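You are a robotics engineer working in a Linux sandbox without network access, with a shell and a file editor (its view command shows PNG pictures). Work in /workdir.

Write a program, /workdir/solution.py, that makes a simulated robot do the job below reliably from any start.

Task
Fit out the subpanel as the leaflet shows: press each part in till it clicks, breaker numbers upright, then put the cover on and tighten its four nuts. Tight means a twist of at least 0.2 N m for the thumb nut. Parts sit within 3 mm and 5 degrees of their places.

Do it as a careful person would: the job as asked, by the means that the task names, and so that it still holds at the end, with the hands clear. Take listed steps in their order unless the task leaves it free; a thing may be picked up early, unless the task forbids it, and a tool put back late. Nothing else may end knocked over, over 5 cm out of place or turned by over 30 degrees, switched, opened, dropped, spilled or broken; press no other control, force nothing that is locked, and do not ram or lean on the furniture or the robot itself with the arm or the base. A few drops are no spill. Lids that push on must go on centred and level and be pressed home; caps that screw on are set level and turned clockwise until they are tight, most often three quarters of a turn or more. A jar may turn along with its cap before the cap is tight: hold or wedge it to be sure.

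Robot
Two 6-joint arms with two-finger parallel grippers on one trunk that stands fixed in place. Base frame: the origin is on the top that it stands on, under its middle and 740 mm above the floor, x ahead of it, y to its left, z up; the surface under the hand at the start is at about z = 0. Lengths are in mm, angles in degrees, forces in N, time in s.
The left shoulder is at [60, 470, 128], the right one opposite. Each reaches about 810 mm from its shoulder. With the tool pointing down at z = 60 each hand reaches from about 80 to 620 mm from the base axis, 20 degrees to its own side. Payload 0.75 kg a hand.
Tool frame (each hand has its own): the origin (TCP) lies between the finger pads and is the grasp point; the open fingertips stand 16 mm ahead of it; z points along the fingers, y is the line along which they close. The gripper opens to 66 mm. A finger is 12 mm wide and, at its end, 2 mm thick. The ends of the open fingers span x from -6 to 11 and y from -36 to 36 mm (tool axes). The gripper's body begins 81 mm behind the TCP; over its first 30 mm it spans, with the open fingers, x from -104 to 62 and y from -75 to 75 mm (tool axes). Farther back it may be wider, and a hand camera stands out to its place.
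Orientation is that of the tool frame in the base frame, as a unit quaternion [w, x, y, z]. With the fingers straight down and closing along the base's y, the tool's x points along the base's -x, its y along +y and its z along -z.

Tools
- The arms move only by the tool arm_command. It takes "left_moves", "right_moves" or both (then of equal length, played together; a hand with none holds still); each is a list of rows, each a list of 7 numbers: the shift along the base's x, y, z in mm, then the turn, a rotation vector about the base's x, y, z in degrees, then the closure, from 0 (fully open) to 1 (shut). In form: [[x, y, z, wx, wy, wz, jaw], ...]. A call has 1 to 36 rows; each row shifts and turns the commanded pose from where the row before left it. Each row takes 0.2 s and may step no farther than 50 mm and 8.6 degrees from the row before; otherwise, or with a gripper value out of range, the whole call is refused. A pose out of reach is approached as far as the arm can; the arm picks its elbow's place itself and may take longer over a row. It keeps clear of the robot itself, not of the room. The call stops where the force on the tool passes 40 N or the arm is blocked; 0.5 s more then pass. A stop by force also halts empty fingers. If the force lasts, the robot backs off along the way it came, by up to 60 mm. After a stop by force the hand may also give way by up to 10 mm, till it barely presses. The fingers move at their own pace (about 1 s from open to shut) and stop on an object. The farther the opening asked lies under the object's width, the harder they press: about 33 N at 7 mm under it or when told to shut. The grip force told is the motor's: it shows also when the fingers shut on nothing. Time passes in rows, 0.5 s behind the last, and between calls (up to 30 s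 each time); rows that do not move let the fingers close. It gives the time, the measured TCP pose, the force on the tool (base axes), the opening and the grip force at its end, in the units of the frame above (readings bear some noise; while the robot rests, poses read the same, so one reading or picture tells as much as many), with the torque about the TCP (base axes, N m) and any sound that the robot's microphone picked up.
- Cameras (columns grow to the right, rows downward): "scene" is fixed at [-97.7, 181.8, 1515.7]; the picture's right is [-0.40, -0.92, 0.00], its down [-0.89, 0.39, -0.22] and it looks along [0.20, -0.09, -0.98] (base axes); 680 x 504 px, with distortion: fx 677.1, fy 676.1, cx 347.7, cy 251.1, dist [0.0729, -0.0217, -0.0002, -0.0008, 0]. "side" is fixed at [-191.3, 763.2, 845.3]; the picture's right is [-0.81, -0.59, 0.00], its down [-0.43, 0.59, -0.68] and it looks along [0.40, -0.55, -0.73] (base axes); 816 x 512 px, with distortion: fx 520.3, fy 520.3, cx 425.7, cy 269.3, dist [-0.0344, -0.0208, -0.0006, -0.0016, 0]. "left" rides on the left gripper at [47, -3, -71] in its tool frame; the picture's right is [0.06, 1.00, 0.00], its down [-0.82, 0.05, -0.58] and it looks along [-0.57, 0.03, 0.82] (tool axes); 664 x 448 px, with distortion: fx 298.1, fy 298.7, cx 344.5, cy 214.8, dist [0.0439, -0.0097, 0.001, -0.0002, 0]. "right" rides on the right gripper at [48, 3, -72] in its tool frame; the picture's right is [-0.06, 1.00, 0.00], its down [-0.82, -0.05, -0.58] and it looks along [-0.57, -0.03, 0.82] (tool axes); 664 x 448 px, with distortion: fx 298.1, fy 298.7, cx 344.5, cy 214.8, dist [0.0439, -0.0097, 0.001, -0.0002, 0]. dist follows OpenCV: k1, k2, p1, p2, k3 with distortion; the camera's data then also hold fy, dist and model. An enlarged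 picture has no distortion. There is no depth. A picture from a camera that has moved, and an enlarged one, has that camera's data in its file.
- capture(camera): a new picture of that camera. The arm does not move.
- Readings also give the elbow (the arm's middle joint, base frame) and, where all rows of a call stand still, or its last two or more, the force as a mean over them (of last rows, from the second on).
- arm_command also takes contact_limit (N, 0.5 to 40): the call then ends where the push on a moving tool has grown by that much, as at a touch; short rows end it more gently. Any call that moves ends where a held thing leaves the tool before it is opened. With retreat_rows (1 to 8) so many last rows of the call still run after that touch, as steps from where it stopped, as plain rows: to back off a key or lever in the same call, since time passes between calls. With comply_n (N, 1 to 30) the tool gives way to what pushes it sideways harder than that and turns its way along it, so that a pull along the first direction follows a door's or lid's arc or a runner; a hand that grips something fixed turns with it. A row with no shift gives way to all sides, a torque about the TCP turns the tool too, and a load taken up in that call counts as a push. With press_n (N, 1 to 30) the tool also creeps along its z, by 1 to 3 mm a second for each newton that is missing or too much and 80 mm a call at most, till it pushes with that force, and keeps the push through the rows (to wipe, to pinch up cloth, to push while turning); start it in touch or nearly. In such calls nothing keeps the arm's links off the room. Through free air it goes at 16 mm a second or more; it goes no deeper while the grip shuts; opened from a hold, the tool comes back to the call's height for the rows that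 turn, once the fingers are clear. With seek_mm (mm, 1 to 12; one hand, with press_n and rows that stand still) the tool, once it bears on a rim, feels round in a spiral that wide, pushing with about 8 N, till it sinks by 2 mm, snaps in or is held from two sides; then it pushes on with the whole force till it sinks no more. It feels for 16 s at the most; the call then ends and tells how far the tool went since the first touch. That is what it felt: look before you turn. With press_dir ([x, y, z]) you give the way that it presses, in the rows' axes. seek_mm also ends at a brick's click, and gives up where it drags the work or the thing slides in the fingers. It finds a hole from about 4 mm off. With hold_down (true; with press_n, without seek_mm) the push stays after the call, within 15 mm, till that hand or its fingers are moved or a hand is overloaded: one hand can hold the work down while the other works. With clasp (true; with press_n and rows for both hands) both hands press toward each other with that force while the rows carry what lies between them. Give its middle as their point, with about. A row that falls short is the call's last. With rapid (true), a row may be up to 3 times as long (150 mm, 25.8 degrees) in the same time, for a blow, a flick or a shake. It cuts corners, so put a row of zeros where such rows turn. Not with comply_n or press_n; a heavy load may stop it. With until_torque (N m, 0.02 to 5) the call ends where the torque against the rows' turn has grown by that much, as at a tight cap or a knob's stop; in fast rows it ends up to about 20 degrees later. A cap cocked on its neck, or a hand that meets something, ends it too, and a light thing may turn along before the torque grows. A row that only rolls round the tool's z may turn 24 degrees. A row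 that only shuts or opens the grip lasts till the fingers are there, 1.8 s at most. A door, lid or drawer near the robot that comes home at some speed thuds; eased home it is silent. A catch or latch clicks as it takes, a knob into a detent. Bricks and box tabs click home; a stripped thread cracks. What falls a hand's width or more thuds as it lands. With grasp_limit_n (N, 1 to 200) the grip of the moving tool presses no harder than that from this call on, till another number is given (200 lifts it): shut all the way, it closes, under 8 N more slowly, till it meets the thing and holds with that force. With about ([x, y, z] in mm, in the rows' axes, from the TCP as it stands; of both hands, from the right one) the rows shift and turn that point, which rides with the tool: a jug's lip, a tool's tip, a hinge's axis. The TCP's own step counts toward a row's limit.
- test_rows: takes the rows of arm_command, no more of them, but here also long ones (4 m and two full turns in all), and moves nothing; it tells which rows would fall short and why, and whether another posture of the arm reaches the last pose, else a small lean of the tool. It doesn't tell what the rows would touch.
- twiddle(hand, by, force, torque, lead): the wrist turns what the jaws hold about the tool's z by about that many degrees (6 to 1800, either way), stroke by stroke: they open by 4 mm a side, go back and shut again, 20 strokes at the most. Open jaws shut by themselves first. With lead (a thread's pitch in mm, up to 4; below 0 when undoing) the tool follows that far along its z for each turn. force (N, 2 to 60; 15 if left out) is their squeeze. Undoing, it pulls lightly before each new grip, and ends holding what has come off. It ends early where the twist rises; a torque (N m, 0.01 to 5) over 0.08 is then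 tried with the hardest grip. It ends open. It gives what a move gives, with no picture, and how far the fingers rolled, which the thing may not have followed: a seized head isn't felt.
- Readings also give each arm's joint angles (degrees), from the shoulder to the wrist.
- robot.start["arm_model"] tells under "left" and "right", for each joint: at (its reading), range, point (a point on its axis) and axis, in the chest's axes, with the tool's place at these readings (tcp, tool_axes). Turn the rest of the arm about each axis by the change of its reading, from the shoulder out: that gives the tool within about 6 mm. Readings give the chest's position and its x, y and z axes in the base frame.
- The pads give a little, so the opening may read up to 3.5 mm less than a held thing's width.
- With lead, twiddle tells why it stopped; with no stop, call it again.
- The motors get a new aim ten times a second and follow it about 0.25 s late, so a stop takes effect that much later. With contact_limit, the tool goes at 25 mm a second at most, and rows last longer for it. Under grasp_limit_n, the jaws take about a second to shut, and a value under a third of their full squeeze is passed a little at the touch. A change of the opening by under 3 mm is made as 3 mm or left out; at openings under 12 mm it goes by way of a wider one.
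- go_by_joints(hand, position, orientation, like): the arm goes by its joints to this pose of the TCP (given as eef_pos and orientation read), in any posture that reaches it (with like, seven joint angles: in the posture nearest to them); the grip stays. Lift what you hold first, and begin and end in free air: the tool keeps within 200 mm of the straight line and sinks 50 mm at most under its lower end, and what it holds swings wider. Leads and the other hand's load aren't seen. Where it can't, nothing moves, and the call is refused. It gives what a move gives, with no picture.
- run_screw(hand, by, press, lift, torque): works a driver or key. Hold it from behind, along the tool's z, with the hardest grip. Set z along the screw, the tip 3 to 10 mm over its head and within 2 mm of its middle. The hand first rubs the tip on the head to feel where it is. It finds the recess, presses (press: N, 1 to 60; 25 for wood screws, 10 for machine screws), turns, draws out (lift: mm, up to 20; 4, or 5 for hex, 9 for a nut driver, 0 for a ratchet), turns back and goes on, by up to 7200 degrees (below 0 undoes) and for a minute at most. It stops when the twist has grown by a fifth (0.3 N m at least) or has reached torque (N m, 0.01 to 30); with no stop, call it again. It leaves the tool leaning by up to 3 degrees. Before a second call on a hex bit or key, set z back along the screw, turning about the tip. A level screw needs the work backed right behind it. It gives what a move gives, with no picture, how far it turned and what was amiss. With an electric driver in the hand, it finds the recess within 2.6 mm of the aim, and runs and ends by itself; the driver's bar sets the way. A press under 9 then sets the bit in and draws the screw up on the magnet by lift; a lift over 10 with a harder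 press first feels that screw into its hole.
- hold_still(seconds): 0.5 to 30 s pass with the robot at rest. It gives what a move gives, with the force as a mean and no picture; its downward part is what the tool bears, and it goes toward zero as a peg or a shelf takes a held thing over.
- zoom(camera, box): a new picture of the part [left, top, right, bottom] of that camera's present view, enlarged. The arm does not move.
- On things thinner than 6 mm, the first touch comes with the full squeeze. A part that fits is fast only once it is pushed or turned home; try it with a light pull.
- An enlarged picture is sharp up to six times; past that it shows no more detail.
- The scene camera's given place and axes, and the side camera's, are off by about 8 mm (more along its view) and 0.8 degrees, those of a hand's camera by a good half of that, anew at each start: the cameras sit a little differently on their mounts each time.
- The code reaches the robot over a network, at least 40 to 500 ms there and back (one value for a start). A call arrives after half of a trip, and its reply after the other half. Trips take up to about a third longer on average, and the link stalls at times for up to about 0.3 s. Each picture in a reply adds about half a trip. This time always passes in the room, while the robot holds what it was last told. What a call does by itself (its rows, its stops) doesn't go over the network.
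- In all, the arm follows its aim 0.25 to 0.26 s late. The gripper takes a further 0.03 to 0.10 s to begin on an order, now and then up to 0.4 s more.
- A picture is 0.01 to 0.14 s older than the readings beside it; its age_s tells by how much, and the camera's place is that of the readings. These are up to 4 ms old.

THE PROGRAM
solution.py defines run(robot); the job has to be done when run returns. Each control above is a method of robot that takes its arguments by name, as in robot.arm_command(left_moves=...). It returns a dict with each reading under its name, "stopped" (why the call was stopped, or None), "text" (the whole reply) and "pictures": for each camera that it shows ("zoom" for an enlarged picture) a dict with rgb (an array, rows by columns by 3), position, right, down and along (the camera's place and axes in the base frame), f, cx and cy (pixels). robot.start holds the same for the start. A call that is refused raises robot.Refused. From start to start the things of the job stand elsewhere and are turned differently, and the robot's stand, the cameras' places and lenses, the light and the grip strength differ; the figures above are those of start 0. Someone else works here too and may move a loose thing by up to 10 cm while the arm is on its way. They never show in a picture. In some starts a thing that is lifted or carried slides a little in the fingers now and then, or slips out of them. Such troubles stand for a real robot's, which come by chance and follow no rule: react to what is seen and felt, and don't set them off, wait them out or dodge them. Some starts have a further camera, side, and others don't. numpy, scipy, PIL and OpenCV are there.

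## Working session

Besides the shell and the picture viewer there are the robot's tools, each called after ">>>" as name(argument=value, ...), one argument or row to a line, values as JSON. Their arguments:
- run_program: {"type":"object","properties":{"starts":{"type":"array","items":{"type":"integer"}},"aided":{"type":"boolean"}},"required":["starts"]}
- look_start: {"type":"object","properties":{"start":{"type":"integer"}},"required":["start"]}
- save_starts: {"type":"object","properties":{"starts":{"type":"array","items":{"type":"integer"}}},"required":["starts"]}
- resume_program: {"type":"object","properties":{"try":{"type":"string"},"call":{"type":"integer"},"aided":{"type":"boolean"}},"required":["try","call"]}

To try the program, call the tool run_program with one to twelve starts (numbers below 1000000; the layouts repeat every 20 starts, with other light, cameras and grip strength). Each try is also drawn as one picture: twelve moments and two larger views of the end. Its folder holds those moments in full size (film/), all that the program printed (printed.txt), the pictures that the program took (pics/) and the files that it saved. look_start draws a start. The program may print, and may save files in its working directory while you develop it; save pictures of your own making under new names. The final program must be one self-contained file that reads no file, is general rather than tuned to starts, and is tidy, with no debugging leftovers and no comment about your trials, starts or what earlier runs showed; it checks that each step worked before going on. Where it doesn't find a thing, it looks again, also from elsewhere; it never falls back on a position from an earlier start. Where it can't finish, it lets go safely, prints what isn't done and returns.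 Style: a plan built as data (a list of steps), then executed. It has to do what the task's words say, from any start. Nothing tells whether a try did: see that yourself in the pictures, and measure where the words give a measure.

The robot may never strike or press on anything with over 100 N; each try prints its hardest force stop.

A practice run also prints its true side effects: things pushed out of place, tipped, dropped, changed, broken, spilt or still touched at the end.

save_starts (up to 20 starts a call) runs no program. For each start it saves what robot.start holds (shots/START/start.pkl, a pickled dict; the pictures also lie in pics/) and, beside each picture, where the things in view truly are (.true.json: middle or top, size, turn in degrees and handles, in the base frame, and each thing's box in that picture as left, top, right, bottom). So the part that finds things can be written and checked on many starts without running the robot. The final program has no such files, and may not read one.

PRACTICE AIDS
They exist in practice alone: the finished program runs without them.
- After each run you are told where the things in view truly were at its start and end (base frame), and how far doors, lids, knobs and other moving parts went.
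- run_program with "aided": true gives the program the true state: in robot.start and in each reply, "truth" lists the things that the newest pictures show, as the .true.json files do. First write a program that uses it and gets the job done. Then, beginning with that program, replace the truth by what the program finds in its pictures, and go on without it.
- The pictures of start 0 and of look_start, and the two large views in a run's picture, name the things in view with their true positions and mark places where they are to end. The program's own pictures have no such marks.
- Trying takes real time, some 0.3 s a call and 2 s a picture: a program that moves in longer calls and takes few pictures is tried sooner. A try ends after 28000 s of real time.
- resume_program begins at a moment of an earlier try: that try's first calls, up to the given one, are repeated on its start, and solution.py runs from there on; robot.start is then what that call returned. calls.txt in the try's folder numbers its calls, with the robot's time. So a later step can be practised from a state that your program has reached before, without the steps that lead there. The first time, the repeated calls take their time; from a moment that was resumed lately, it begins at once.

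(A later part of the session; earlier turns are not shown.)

```bash
cd /workdir && cat src/a0_head.py src/a_geo.py src/b_models.py
```

```text
"""Fits out the subpanel: bushings, bars, lug covers, breakers, the cover and its four thumb nuts.

Lengths are in mm, angles in degrees, forces in N. Poses are 4 x 4 matrices in the base frame.
"""
from copy import copy
from dataclasses import dataclass, field
from functools import cached_property, lru_cache
from itertools import islice, product

import cv2
import numpy as np
from scipy.optimize import least_squares
from scipy.spatial.transform import Rotation


# ---------------------------------------------------------------- poses

def pose(position=(0, 0, 0), rotation=None):
    T = np.eye(4)
    T[:3, 3] = position
    if rotation is not None:
        T[:3, :3] = rotation
    return T


def turn(*degrees):
    """Rotation matrix of a rotation vector in degrees."""
    return Rotation.from_rotvec(np.ravel(degrees).astype(float), degrees=True).as_matrix()


def angles(R):
    return Rotation.from_matrix(R[:3, :3]).as_rotvec(degrees=True)


def inv(T):
    return pose(-T[:3, :3].T @ T[:3, 3], T[:3, :3].T)


def apply(T, points):
    return np.asarray(points, float) @ T[:3, :3].T + T[:3, 3]


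def nudge(six):
    return pose(six[:3], turn(six[3:]))


def six(T):
    return np.r_[T[:3, 3], angles(T)]


def gap(A, B):
    """The shift and turn, in base axes, that lead from pose A to pose B."""
    return np.r_[B[:3, 3] - A[:3, 3], angles(B[:3, :3] @ A[:3, :3].T)]


def shifted(T, *shift):
    return pose(shift) @ T


def level(x, y, yaw=0.0, z=0.0):
    return pose((x, y, z), turn(0, 0, yaw))


def yaw_of(T):
    return np.degrees(np.arctan2(T[1, 0], T[0, 0]))


def square(axes):
    """The rotation nearest to these three axes."""
    u, _, v = np.linalg.svd(np.array(axes, float).T)
    return u @ v


def unit(v):
    return v / np.maximum(np.linalg.norm(v, axis=-1, keepdims=True), 1e-9)


# ---------------------------------------------------------------- shapes

WOOD, WHITE, BLACK, DARK, GREY = (160, 138, 104), (210, 210, 208), (55, 55, 57), (62, 63, 66), (135, 140, 148)
YELLOW, RED, BLUE, GREEN, COPPER = (200, 163, 42), (168, 60, 58), (58, 90, 150), (50, 108, 66), (190, 110, 65)
METALS = STEEL, TIN, BRASS, SHEET = (185, 187, 191), (165, 165, 166), (158, 120, 54), (135, 142, 155)


def tone(rgb):
    """Colours in a space where a change of light is only an offset: brightness and two hues."""
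    mix = np.array([[0.2, 0.2, 0.2], [0.7, -0.7, 0.0], [0.4, 0.4, -0.8]], np.float32)
    return np.log(np.asarray(rgb, np.float32) + 14) @ mix.T


BOX_EDGES = [(a, a | bit) for bit in (1, 2, 4) for a in range(8) if not a & bit]
BOX_FACES = [(0, 2, 6, 4), (1, 3, 7, 5), (0, 1, 5, 4), (2, 3, 7, 6), (0, 1, 3, 2), (4, 5, 7, 6)]


def box(x, y, z, colour, weight=1.0):
    return np.array([(a, b, c) for c in z for b in y for a in x], float), colour, weight


class Shape:
    """Six-sided blocks (8 corners, colour, weight) and upright drums (x, y, radius, low, high, colour, weight)."""

    def __init__(self, blocks=(), drums=(), spacing=3.0):
        self.corners = np.array([b[0] for b in blocks], float).reshape(-1, 8, 3)
        self.drums = np.array([d[:5] for d in drums], float).reshape(-1, 5)
        solids = list(blocks) + list(drums)
        self.colours = np.array([s[-2] for s in solids], float)
        self.tops = self.colours  # their colours where they face up
        self.weights = np.array([s[-1] for s in solids], float)
        faces = self.corners[:, BOX_FACES]
        normals = unit(np.cross(faces[:, :, 2] - faces[:, :, 0], faces[:, :, 3] - faces[:, :, 1]))
        outward = faces.mean(2) - self.corners.mean(1)[:, None]
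        self.normals = normals * np.sign((normals * outward).sum(-1, keepdims=True))
        self.offsets = (self.normals * faces.mean(2)).sum(-1)
        points, tangents, owner = [], [], []

        def steps(length):
            n = max(1, int(round(length / spacing)))
            return (np.arange(n)[:, None] + 0.5) / n

        for i, c in enumerate(self.corners):
            for a, b in BOX_EDGES:
                t = steps(np.linalg.norm(c[b] - c[a]))
                points.append(c[a] + t * (c[b] - c[a]))
                tangents.append(np.tile(unit(c[b] - c[a]), (len(t), 1)))
                owner += [i] * len(t)
        for i, (x, y, r, low, high) in enumerate(self.drums):
            for z in (low, high):
                a = 2 * np.pi * steps(2 * np.pi * r + 10 * spacing)[:, 0]
                points.append(np.c_[x + r * np.cos(a), y + r * np.sin(a), z + 0 * a])
                tangents.append(np.c_[-np.sin(a), np.cos(a), 0 * a])
                owner += [len(self.corners) + i] * len(a)
        self.points, self.tangents, self.owner = np.vstack(points), np.vstack(tangents), np.array(owner)
        self.size = np.ptp(self.points, axis=0)
        self.centre = self.points.min(0) + self.size / 2
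        self.radius = np.linalg.norm(self.points - self.centre, axis=1).max() + spacing

    @cached_property
    def glaring(self):
        """The same shape with a lamp mirrored in its metal."""
        twin, metal = copy(self), [[tuple(colour) in METALS] for colour in self.colours]
        twin.tops = np.where(metal, np.minimum(1.7 * self.colours, 255), self.colours)
        return twin

    def tones(self, solids, upward):
        upward = np.clip(upward, 0, 1)[..., None]
        return tone(0.7 * (1 - upward) * self.colours[solids] + upward * self.tops[solids])

    @cached_property
    def skin(self):
        """About 400 points spread over the surface, with their normals and the numbers of their solids."""
        cell, found = np.sqrt(self.size @ np.roll(self.size, 1) / 230), []
        ticks = np.arange(-self.radius // cell, self.radius // cell + 1) * cell + cell / 2
        for axis, across, along in (sign * np.roll(np.eye(3), k, 0) for k in range(3) for sign in (1, -1)):
            eye = self.centre + 1e4 * axis
            rays = unit(np.array([a * across + b * along for a in ticks for b in ticks]) - 1e4 * axis)
            depth, solid, normal = self.cast(eye, rays)
            hit = np.isfinite(depth)
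            found.append((eye + depth[hit, None] * rays[hit], normal[hit], solid[hit]))
        return [np.concatenate(column) for column in zip(*found)]

    def outline(self, eye):
        """Points on the edges, with the drums' flanks as seen from eye: places, directions, weights."""
        points, tangents, owner = [self.points], [self.tangents], [self.owner]
        for i, (x, y, r, low, high) in enumerate(self.drums):
            away = np.hypot(eye[0] - x, eye[1] - y)
            side = np.arccos(min(r / max(away, 1e-6), 1.0))
            a = np.arctan2(eye[1] - y, eye[0] - x) + np.repeat([side, -side], 5)
            z = np.tile(low + (high - low) * np.linspace(0.15, 0.85, 5), 2)
            points.append(np.c_[x + r * np.cos(a), y + r * np.sin(a), z])
            tangents.append(np.tile([0.0, 0.0, 1.0], (10, 1)))
            owner.append(np.full(10, len(self.corners) + i))
        return np.vstack(points), np.vstack(tangents), self.weights[np.concatenate(owner)]

    def distance(self, points):
        """About how far the nearest of the points lies outside the shape."""
        nearest = [(np.einsum("bfk,nk->nbf", self.normals, points) - self.offsets).max(-1).min(initial=np.inf)]
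        for x, y, r, low, high in self.drums:
            aside = np.hypot(points[:, 0] - x, points[:, 1] - y) - r
            nearest.append(np.max([aside, low - points[:, 2], points[:, 2] - high], 0).min())
        return min(nearest)

    def cast(self, eye, rays):
        """Where rays from eye first meet the shape: distance, solid and surface normal."""
        n, rays = len(rays), np.where(np.abs(rays) < 1e-9, 1e-9, rays)
        depth, solid, normal = np.full(n, np.inf), np.zeros(n, int), np.zeros((n, 3))
        for i, (normals, offsets) in enumerate(zip(self.normals, self.offsets)):
            rate = normals @ rays.T
            t = (offsets - normals @ eye)[:, None] / np.where(np.abs(rate) < 1e-12, 1e-12, rate)
            entry = np.where(rate < 0, t, -np.inf)
            near, far = entry.max(0), np.where(rate >= 0, t, np.inf).min(0)
            hit = (near <= far) & (near > 0) & (near < depth)
            depth[hit], solid[hit], normal[hit] = near[hit], i, normals[entry[:, hit].argmax(0)]
        flat = (rays[:, :2] ** 2).sum(1)
        for i, (x, y, r, low, high) in enumerate(self.drums):
            off = eye[:2] - (x, y)
            middle = -(rays[:, :2] @ off) / flat
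            half = middle ** 2 - (off @ off - r * r) / flat
            root = np.sqrt(np.maximum(half, 0))
            a, b = (low - eye[2]) / rays[:, 2], (high - eye[2]) / rays[:, 2]
            near = np.maximum(middle - root, np.minimum(a, b))
            hit = (half > 0) & (near <= np.minimum(middle + root, np.maximum(a, b))) & (near > 0) & (near < depth)
            flank = np.c_[(off + near[hit, None] * rays[hit, :2]) / r, np.zeros(hit.sum())]
            lid = np.outer(-np.sign(rays[hit, 2]), (0, 0, 1))
            depth[hit], solid[hit] = near[hit], len(self.corners) + i
            normal[hit] = np.where((near > middle - root)[hit, None], lid, flank)
        return depth, solid, normal


# ---------------------------------------------------------------- pictures

class Picture:
    """A camera's picture with its lens and its place. hand lists the fingers that show in it."""

    def __init__(self, data):
        self.rgb = np.asarray(data["rgb"])
        self.size = np.array(self.rgb.shape[1::-1])
        self.focal = np.array([data["f"], data.get("fy", data["f"])], float)
        self.centre = np.array([data["cx"], data["cy"]], float) - 0.5
        self.dist = np.asarray(data.get("dist", np.zeros(5)), float)
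        self.place = pose(data["position"], square([data["right"], data["down"], data["along"]]))
        self.hand, self.blurred = [], {}

    @property
    def eye(self):
        return self.place[:3, 3]

    def tones(self, blur):
        if blur not in self.blurred:
            self.blurred[blur] = tone(cv2.GaussianBlur(self.rgb.astype(np.float32), (0, 0), blur))
        return self.blurred[blur]

    def project(self, points):
        """Where points of the camera's own frame show."""
        flat = points[..., :2] / np.maximum(points[..., 2:], 1e-3)
        x, y = flat[..., 0], flat[..., 1]
        k1, k2, p1, p2, k3 = self.dist
        r2 = np.minimum(x * x + y * y, 3.0)
        gain = 1 + r2 * (k1 + r2 * (k2 + r2 * k3))
        bent = np.stack([x * gain + 2 * p1 * x * y + p2 * (r2 + 2 * x * x),
                         y * gain + 2 * p2 * x * y + p1 * (r2 + 2 * y * y)], -1)
        return bent * self.focal + self.centre

    def pixels(self, points):
        return self.project(apply(inv(self.place), points))

    def rays(self, pixels):
        points = np.ones(np.shape(pixels)[:-1] + (3,))
        points[..., :2] = (pixels - self.centre) / self.focal
        for _ in range(4):
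            points[..., :2] += (pixels - self.project(points)) / self.focal
        return unit(points) @ self.place[:3, :3].T

    def scale(self, T):
        """Pixels to a millimetre at that pose."""
        return self.focal[0] / np.linalg.norm(T[:3, 3] - self.eye)

    def inside(self, pixels, margin=3):
        return ((pixels >= margin) & (pixels <= self.size - 1 - margin)).all(-1)

    def shows(self, points, scene):
        """Which of the points lie in the picture and behind nothing of the scene."""
        offsets = points - self.eye
        shown = (offsets @ self.place[:3, 2] > 8) & self.inside(self.pixels(points))
        depth, _ = trace([*scene, *self.hand], self.eye, unit(offsets[shown]))
        shown[shown] = depth > np.linalg.norm(offsets[shown], axis=1) - 0.15
        return shown


def sample(image, pixels):
    grid = pixels.reshape(len(pixels), -1, 2).astype(np.float32)
    values = cv2.remap(image, grid, None, cv2.INTER_LINEAR, borderMode=cv2.BORDER_REPLICATE)
    return values.reshape(pixels.shape[:-1] + image.shape[2:])


def trace(scene, eye, rays):
    """What rays from the eye meet in a scene, a list of (shape, pose): the distance and the tone."""
    depth, tones = np.full(len(rays), np.inf), np.tile(tone(WOOD), (len(rays), 1))
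    for shape, T in scene:
        toward = apply(T, shape.centre) - eye
        near = np.flatnonzero(toward @ toward - (rays @ toward) ** 2 < shape.radius ** 2)
        if len(near):
            distance, solid, normal = shape.cast(apply(inv(T), eye), rays[near] @ T[:3, :3])
            hit = distance < depth[near]
            depth[near[hit]], tones[near[hit]] = distance[hit], shape.tones(solid[hit], normal[hit] @ T[2, :3])
    return depth, tones


class Relief:
    """A map, round some points, of the greatest height that the scene has within reach of each place."""

    CELL = 2.0

    def __init__(self, scene, points, reach=0):
        self.corner = points[:, :2].min(0) - reach - self.CELL
        grid = np.indices(self.cells(points[:, :2].max(0) + reach) + 2).transpose(1, 2, 0) * self.CELL + self.corner
        eye = np.r_[grid.mean((0, 1)), 1e6]
        depth, _ = trace(scene, eye, unit(np.dstack([grid, 0 * grid[..., 0]]).reshape(-1, 3) - eye))
        round_about = cv2.getStructuringElement(cv2.MORPH_ELLIPSE, (2 * int(reach / self.CELL) + 1,) * 2)
        self.heights = cv2.dilate(np.maximum(eye[2] - depth, 0).reshape(grid.shape[:2]), round_about)

    def cells(self, points):
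        return np.round((points[..., :2] - self.corner) / self.CELL).astype(int)

    def lift(self, points):
        """How far a body with these points has to rise so that it just rests on the scene."""
        cells = np.clip(self.cells(points), 0, np.array(self.heights.shape) - 1)
        return (self.heights[cells[..., 0], cells[..., 1]] - points[..., 2]).max(-1)


class Edges:
    """The edges of a shape that a picture should show, at most so many points of them, and the step of tone across."""

    def __init__(self, picture, shape, T, others=(), gap=1.5, most=5000):
        self.picture, scene = picture, [(shape, T), *others]
        self.points, self.tangents, self.weights = shape.outline(apply(inv(T), picture.eye))
        self.keep((self.weights > 0) & picture.shows(apply(T, self.points), scene))
        pixels, normals = self.at(T)
        plus, minus = (trace(scene + picture.hand, picture.eye, picture.rays(pixels + s * gap * normals))[1] for s in (1, -1))
        contrast = np.linalg.norm(plus - minus, axis=1)
        self.weights = self.weights * np.clip(contrast / 0.35, 0.25, 1)
        clear = np.flatnonzero(contrast > 0.06)
        clear = clear[np.linspace(0, len(clear) - 1, min(len(clear), most)).astype(int)]
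        self.steps = (plus - minus)[clear]
        self.keep(clear)

    def keep(self, chosen):
        self.points, self.tangents, self.weights = self.points[chosen], self.tangents[chosen], self.weights[chosen]

    def at(self, T):
        pixels = self.picture.pixels(apply(T, self.points))
        along = unit(self.picture.pixels(apply(T, self.points + 0.1 * self.tangents)) - pixels)
        return pixels, along[:, ::-1] * (1, -1)

    def likeness(self, steps):
        """How well seen steps of tone (edges, trials, 3) agree with the expected ones, from -1 to 1."""
        want = self.steps[:, None]
        return 2 * (steps * want).sum(-1) / ((steps ** 2).sum(-1) + (want ** 2).sum(-1) + 0.005)

    def search(self, T, reach):
        """Looks across each edge for its step: the pixels found, the edge's normals and how sure each find is."""
        pixels, normals = self.at(T)
        offsets = np.arange(-reach - 2, reach + 2.01, 0.5)
        strip = sample(self.picture.tones(0.7 if reach <= 5 else 1.2), pixels[:, None] + offsets[:, None] * normals[:, None])
        slope = ((strip[:, 5:-3] - strip[:, 3:-5]) * unit(self.steps)[:, None]).sum(-1)
        alike = self.likeness(strip[:, 8:] - strip[:, :-8])
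        offsets = offsets[4:-4]
        peak = (slope[:, 1:-1] >= slope[:, :-2]) & (slope[:, 1:-1] > slope[:, 2:]) & (slope[:, 1:-1] > 0.01)
        merit = peak * alike[:, 1:-1] * (1 - 0.5 * (offsets[1:-1] / reach) ** 2)
        best, rows = merit.argmax(1) + 1, np.arange(len(pixels))
        a, b, c = slope[rows, best - 1], slope[rows, best], slope[rows, best + 1]
        found = offsets[best] + 0.25 * np.clip((a - c) / np.minimum(a - 2 * b + c, -1e-9), -1, 1)
        sure = np.clip((alike[rows, best] - 0.25) / 0.4, 0, 1) * (merit.max(1) > 0)
        return pixels + found[:, None] * normals, normals, sure

    def misses(self, T, goals, normals, frame):
        """How many pixels each edge lies off its goal, and what shifts and turns of the frame do to that."""
        points = apply(T, self.points)
        pixels = self.picture.pixels(points)
        slopes = np.stack([((self.picture.pixels(points + 0.01 * axis) - pixels) * normals).sum(1) * 100
                           for axis in frame[:3, :3].T], 1)
        return ((goals - pixels) * normals).sum(1), np.c_[slopes, np.radians(np.cross(apply(inv(frame), points), slopes))]


def fit(pictures, shape, T, spread, others=(), reaches=(8, 5, 3, 2), pivot=np.eye(4), prior=None):
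    """Moves a shape onto its edges in the pictures. spread is how far it may be off the prior, along and about
    the axes of pivot, a pose in its own frame. Returns its pose, the share of its edges found and the covariance."""
    prior, stiffness = T if prior is None else prior, np.diag(1 / np.square(spread))
    for i, reach in enumerate(reaches):
        if i % 2 == 0:
            views = [edges for picture in pictures if len((edges := Edges(picture, shape, T, others)).points) >= 8]
            if not views:
                return T, 0.0, np.linalg.inv(stiffness)
        goals, normals, sure = zip(*(edges.search(T, reach) for edges in views))
        weights, sure = np.concatenate([edges.weights for edges in views]), np.concatenate(sure)
        for _ in range(4):
            miss, J = map(np.concatenate, zip(*(e.misses(T, *found, T @ pivot) for e, *found in zip(views, goals, normals))))
            w = weights * sure / (1 + (miss / (0.3 * reach)) ** 2) ** 2
            normal = J.T @ (J * w[:, None]) + stiffness
            drift = six(inv(T @ pivot) @ prior @ pivot)
            T = T @ pivot @ nudge(np.linalg.solve(normal, J.T @ (w * miss) + stiffness @ drift)) @ inv(pivot)
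    return T, np.average(sure * (np.abs(miss) < 1.2), weights=weights), np.linalg.inv(normal)


def sweep(picture, shape, T, reach, others=(), rolls=(0,), step=3):
    """Slides the shape's edges over the picture, by turning the camera; returns the pose where they agree best."""
    edges = Edges(picture, shape, T, others, 2.5, 250)
    if len(edges.points) < 8:
        return T
    ticks = np.degrees(np.arange(-reach, reach + 0.1, step) / picture.focal[0])
    trials = Rotation.from_rotvec([(a, b, c) for a in ticks for b in ticks for c in rolls], degrees=True).as_matrix()
    across, back = 2.5 * edges.at(T)[1][:, None], inv(picture.place)
    seen, tones, scores = apply(back @ T, edges.points), picture.tones(1.5), []
    for chunk in np.array_split(trials, len(trials) // 2000 + 1):
        pixels = picture.project(np.einsum("kij,nj->nki", chunk, seen, optimize=True).astype(np.float32))
        alike = edges.likeness(sample(tones, pixels + across) - sample(tones, pixels - across))
        scores.append(edges.weights @ np.maximum(alike, 0))
    return picture.place @ pose(rotation=trials[np.concatenate(scores).argmax()]) @ back @ T


# ---------------------------------------------------------------- the things of the job

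FLOOR, RIM, SLOT, PITCH = 14.0, 67.5, 26.5, 1.25
HOLES = [(-82, 75), (-82, 0), (-82, -75)]
LUGS = [(76.1, 21), (76.1, -21)]
STUDS = [(-104, 134), (104, -134), (104, 134), (-104, -134)]


def both(span):
    return span, (-span[1], -span[0])


def disc(x, y, radius, z, colour):
    return x, y, radius, z - 0.3, z + 0.02, colour, 1.0


def panel_shape():
    blocks = [box((-118, 118), (-166, 166), (0, 10), WOOD, 0), box((-117, 117), (-147, 147), (0, FLOOR), GREY, 0),
              box((-48.3, 38.5), (-108, 108), (FLOOR, 19.5), DARK),
              box((8.9, 29.7), (-104.4, 104.4), (19.5, 19.7), COPPER)]
    blocks += [box(x, (-148, 148), (0, RIM), GREY, 0.5) for x in both((115, 118))]
    blocks += [box((-118, 118), y, (0, RIM), GREY, 0.5) for y in both((145, 148))]
    blocks += [box(x, y, (64, RIM), GREY, 0.5) for x in both((92.8, 115)) for y in both((122.8, 145))]
    blocks += [box(x, (-108, 108), (19.5, 26), DARK) for x in ((-48.3, -43.2), (33.4, 38.5))]
    blocks += [box((11.5, 27.3), (y - 0.8, y + 0.8), (19.7, 27.4), (150, 75, 40), 0.5)
               for y in SLOT * (np.arange(8) - 3.5)]
    blocks += [box((38.5, x), (y - 5, y + 5), (FLOOR, 14.5), COPPER) for x, y in LUGS]
    for y, colour in ((86.1, WHITE), (-86.1, GREEN)):
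        blocks += [box((62.8, 89.6), (y - 34.5, y + 34.5), (FLOOR, 14.3), colour, 0)]
        blocks += [box(x, (y - 34.5, y + 34.5), (FLOOR, 18), colour) for x in ((62.8, 66.6), (85.8, 89.6))]
        blocks += [box((62.8, 89.6), (y + a, y + b), (FLOOR, 18), colour) for a, b in both((30.7, 34.5))]
    drums = [(x, y, 3.8, RIM, 81.4, STEEL, 0.5) for x, y in STUDS]
    drums += [(x, y, 7.9, FLOOR, 30, STEEL, 1.0) for x, y in LUGS]
    drums += [disc(x, y, 11, FLOOR, (85, 70, 48)) for x, y in HOLES]
    return Shape(blocks, drums, 4.0)


def leaflet_shape():
    front = [(x + 148 * up, y, 257 * up) for up in (0, 1) for y in (-210, 210) for x in (0, 2)]
    return Shape([(np.array(front, float), (225, 222, 210), 1.0)], spacing=10.0)


def cover_shape():
    blocks = [box(x, (-148, 148), (0, 2), SHEET) for x in ((-118, -28.4), (18.3, 118))]
    blocks += [box((-28.4, 18.3), y, (0, 2), SHEET) for y in both((106.8, 148))]
    blocks += [box((36.3, 47.7), (-34.5, 34.5), (2, 24.5), BLACK, 0.5), box((-70.8, -34.4), (-106.2, 106.2), (2, 2.1), WHITE)]
    return Shape(blocks, [disc(x, y, 4.4, 2, WOOD) for x, y in STUDS], 4.0)


def breaker_shape(colour, poles=1):
    more = SLOT / 2 * (poles - 1)
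    blocks = [box((-38, 38), (-12.6 - more, 12.6 + more), (0, 46), BLACK),
              box((-22, 22), (-12.6 - more, 12.6 + more), (46, 60), colour),
              box((-2, 6.4), (-5.5 - more, 5.5 + more), (60, 69), BLACK, 0.5)]
    return Shape(blocks, [(-30.5, y, 3.9, 46, 47, STEEL, 1.0) for y in {-more, more}], 2.5)


def bar_shape(colour):
    return Shape([box((-9.1, 9.1), (-30, 30), (0, 15), colour),
                  box((-5.1, 5.1), (-28, 28), (15, 25.1), TIN)], spacing=2.0)


def round_shape(neck, shoulder, radius, top, colour, bore, shade):
    return Shape([], [(0, 0, radius, shoulder, top, colour, 1.0), (0, 0, neck, 0, shoulder, colour, 0.5),
                      disc(0, 0, bore, top, shade), disc(0, 0, bore, 0.28, shade)], 2.0)


def cap_shape():
    return Shape([], [(0, 0, 12.5, 0, 22, YELLOW, 1), (0, 0, 11.5, 22, 23, YELLOW, 0), disc(0, 0, 9.5, 0.28, (110, 85, 20))], 2)


@dataclass(eq=False)
class Kind:
    """A kind of thing, with its origin in the middle of its underside."""
    name: str
    shape: Shape
    period: float = 360  # the turn after which it looks the same; 0 if it is round
    width: float = 0  # to fit it, the fingers close on this width, along its x,
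    grip: float = 0  # with their tips at this height,
    handle: float = 0  # this far along its x
    entry: float = 0  # how far over its seat it first meets the panel
    sunk: float = 2.5  # and under which height it is in
    top: float = 0  # the height at which fingertips press it home,
    straddle: float = 0  # with this opening
    pinches: tuple = ()  # where it can be held if it has fallen: the axis to close along, the width, the middle
    faces_robot: bool = False


def breaker(name, colour, poles=1):
    more = SLOT * (poles - 1)
    pinches = [(0, 44, (0, y, 54)) for y in {0, -more / 2, more / 2}] + [(2, 46, (x, 0, 23)) for x in (-31, 31)]
    pinches += [(1, 25.2 + more, (x, 0, z)) for x, z in ((0, 46), (0, 28), (0, 12), (-24, 26), (24, 26))]
    return Kind(name, breaker_shape(colour, poles), 360, 44, 48.5, entry=6.5, top=60, straddle=30, pinches=pinches)


def bar(name, colour):
    pinches = [(axis, width, (0, y, z)) for axis, width, z in ((0, 10.2, 21), (0, 18.2, 8), (2, 25.1, 12.5)) for y in (0, -20, 20)]
    return Kind(name, bar_shape(colour), 180, 10.2, 17, entry=4, top=25.1, pinches=pinches + [(1, 56, (0, 0, 21)), (1, 60, (0, 0, 9))])


PANEL = Kind("panel", panel_shape(), faces_robot=True)
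LEAFLET = Kind("leaflet", leaflet_shape(), faces_robot=True)
COVER = Kind("cover", cover_shape(), 360, 12, 5, handle=42, entry=14.5, sunk=3, pinches=[(0, 12, (42, 0, 13))])
BUSHING = Kind("bushing", round_shape(10.7, 9, 16, 22, WHITE, 7.3, (85, 85, 85)), 0, 32, 13.5, entry=9, sunk=3.5,
               top=22, straddle=22, pinches=[(0, 32, (0, 0, 15.5)), (2, 22, (0, 0, 11))])
LUG_COVER = Kind("lug cover", cap_shape(), 0, 25, 11, entry=18, sunk=7, top=23, pinches=[(0, 25, (0, 0, 12)), (2, 23, (0, 0, 11.5))])
NUT = Kind("thumb nut", round_shape(8.3, 5.3, 12.8, 14.6, BRASS, 4.05, (70, 45, 15)), 0, 25.6, 3.5, entry=11.8, sunk=9.8,
           pinches=[(0, 25.6, (0, 0, 10)), (2, 14.6, (0, 0, 7.3))])
NEUTRAL_BAR, GROUND_BAR = bar("neutral bar", (178, 174, 168)), bar("ground bar", GREEN)
DOUBLE_BREAKER, RED_BREAKER = breaker("double breaker", BLACK, 2), breaker("red breaker", RED)
BLUE_BREAKER, YELLOW_BREAKER = breaker("blue breaker", BLUE), breaker("yellow breaker", YELLOW)
```

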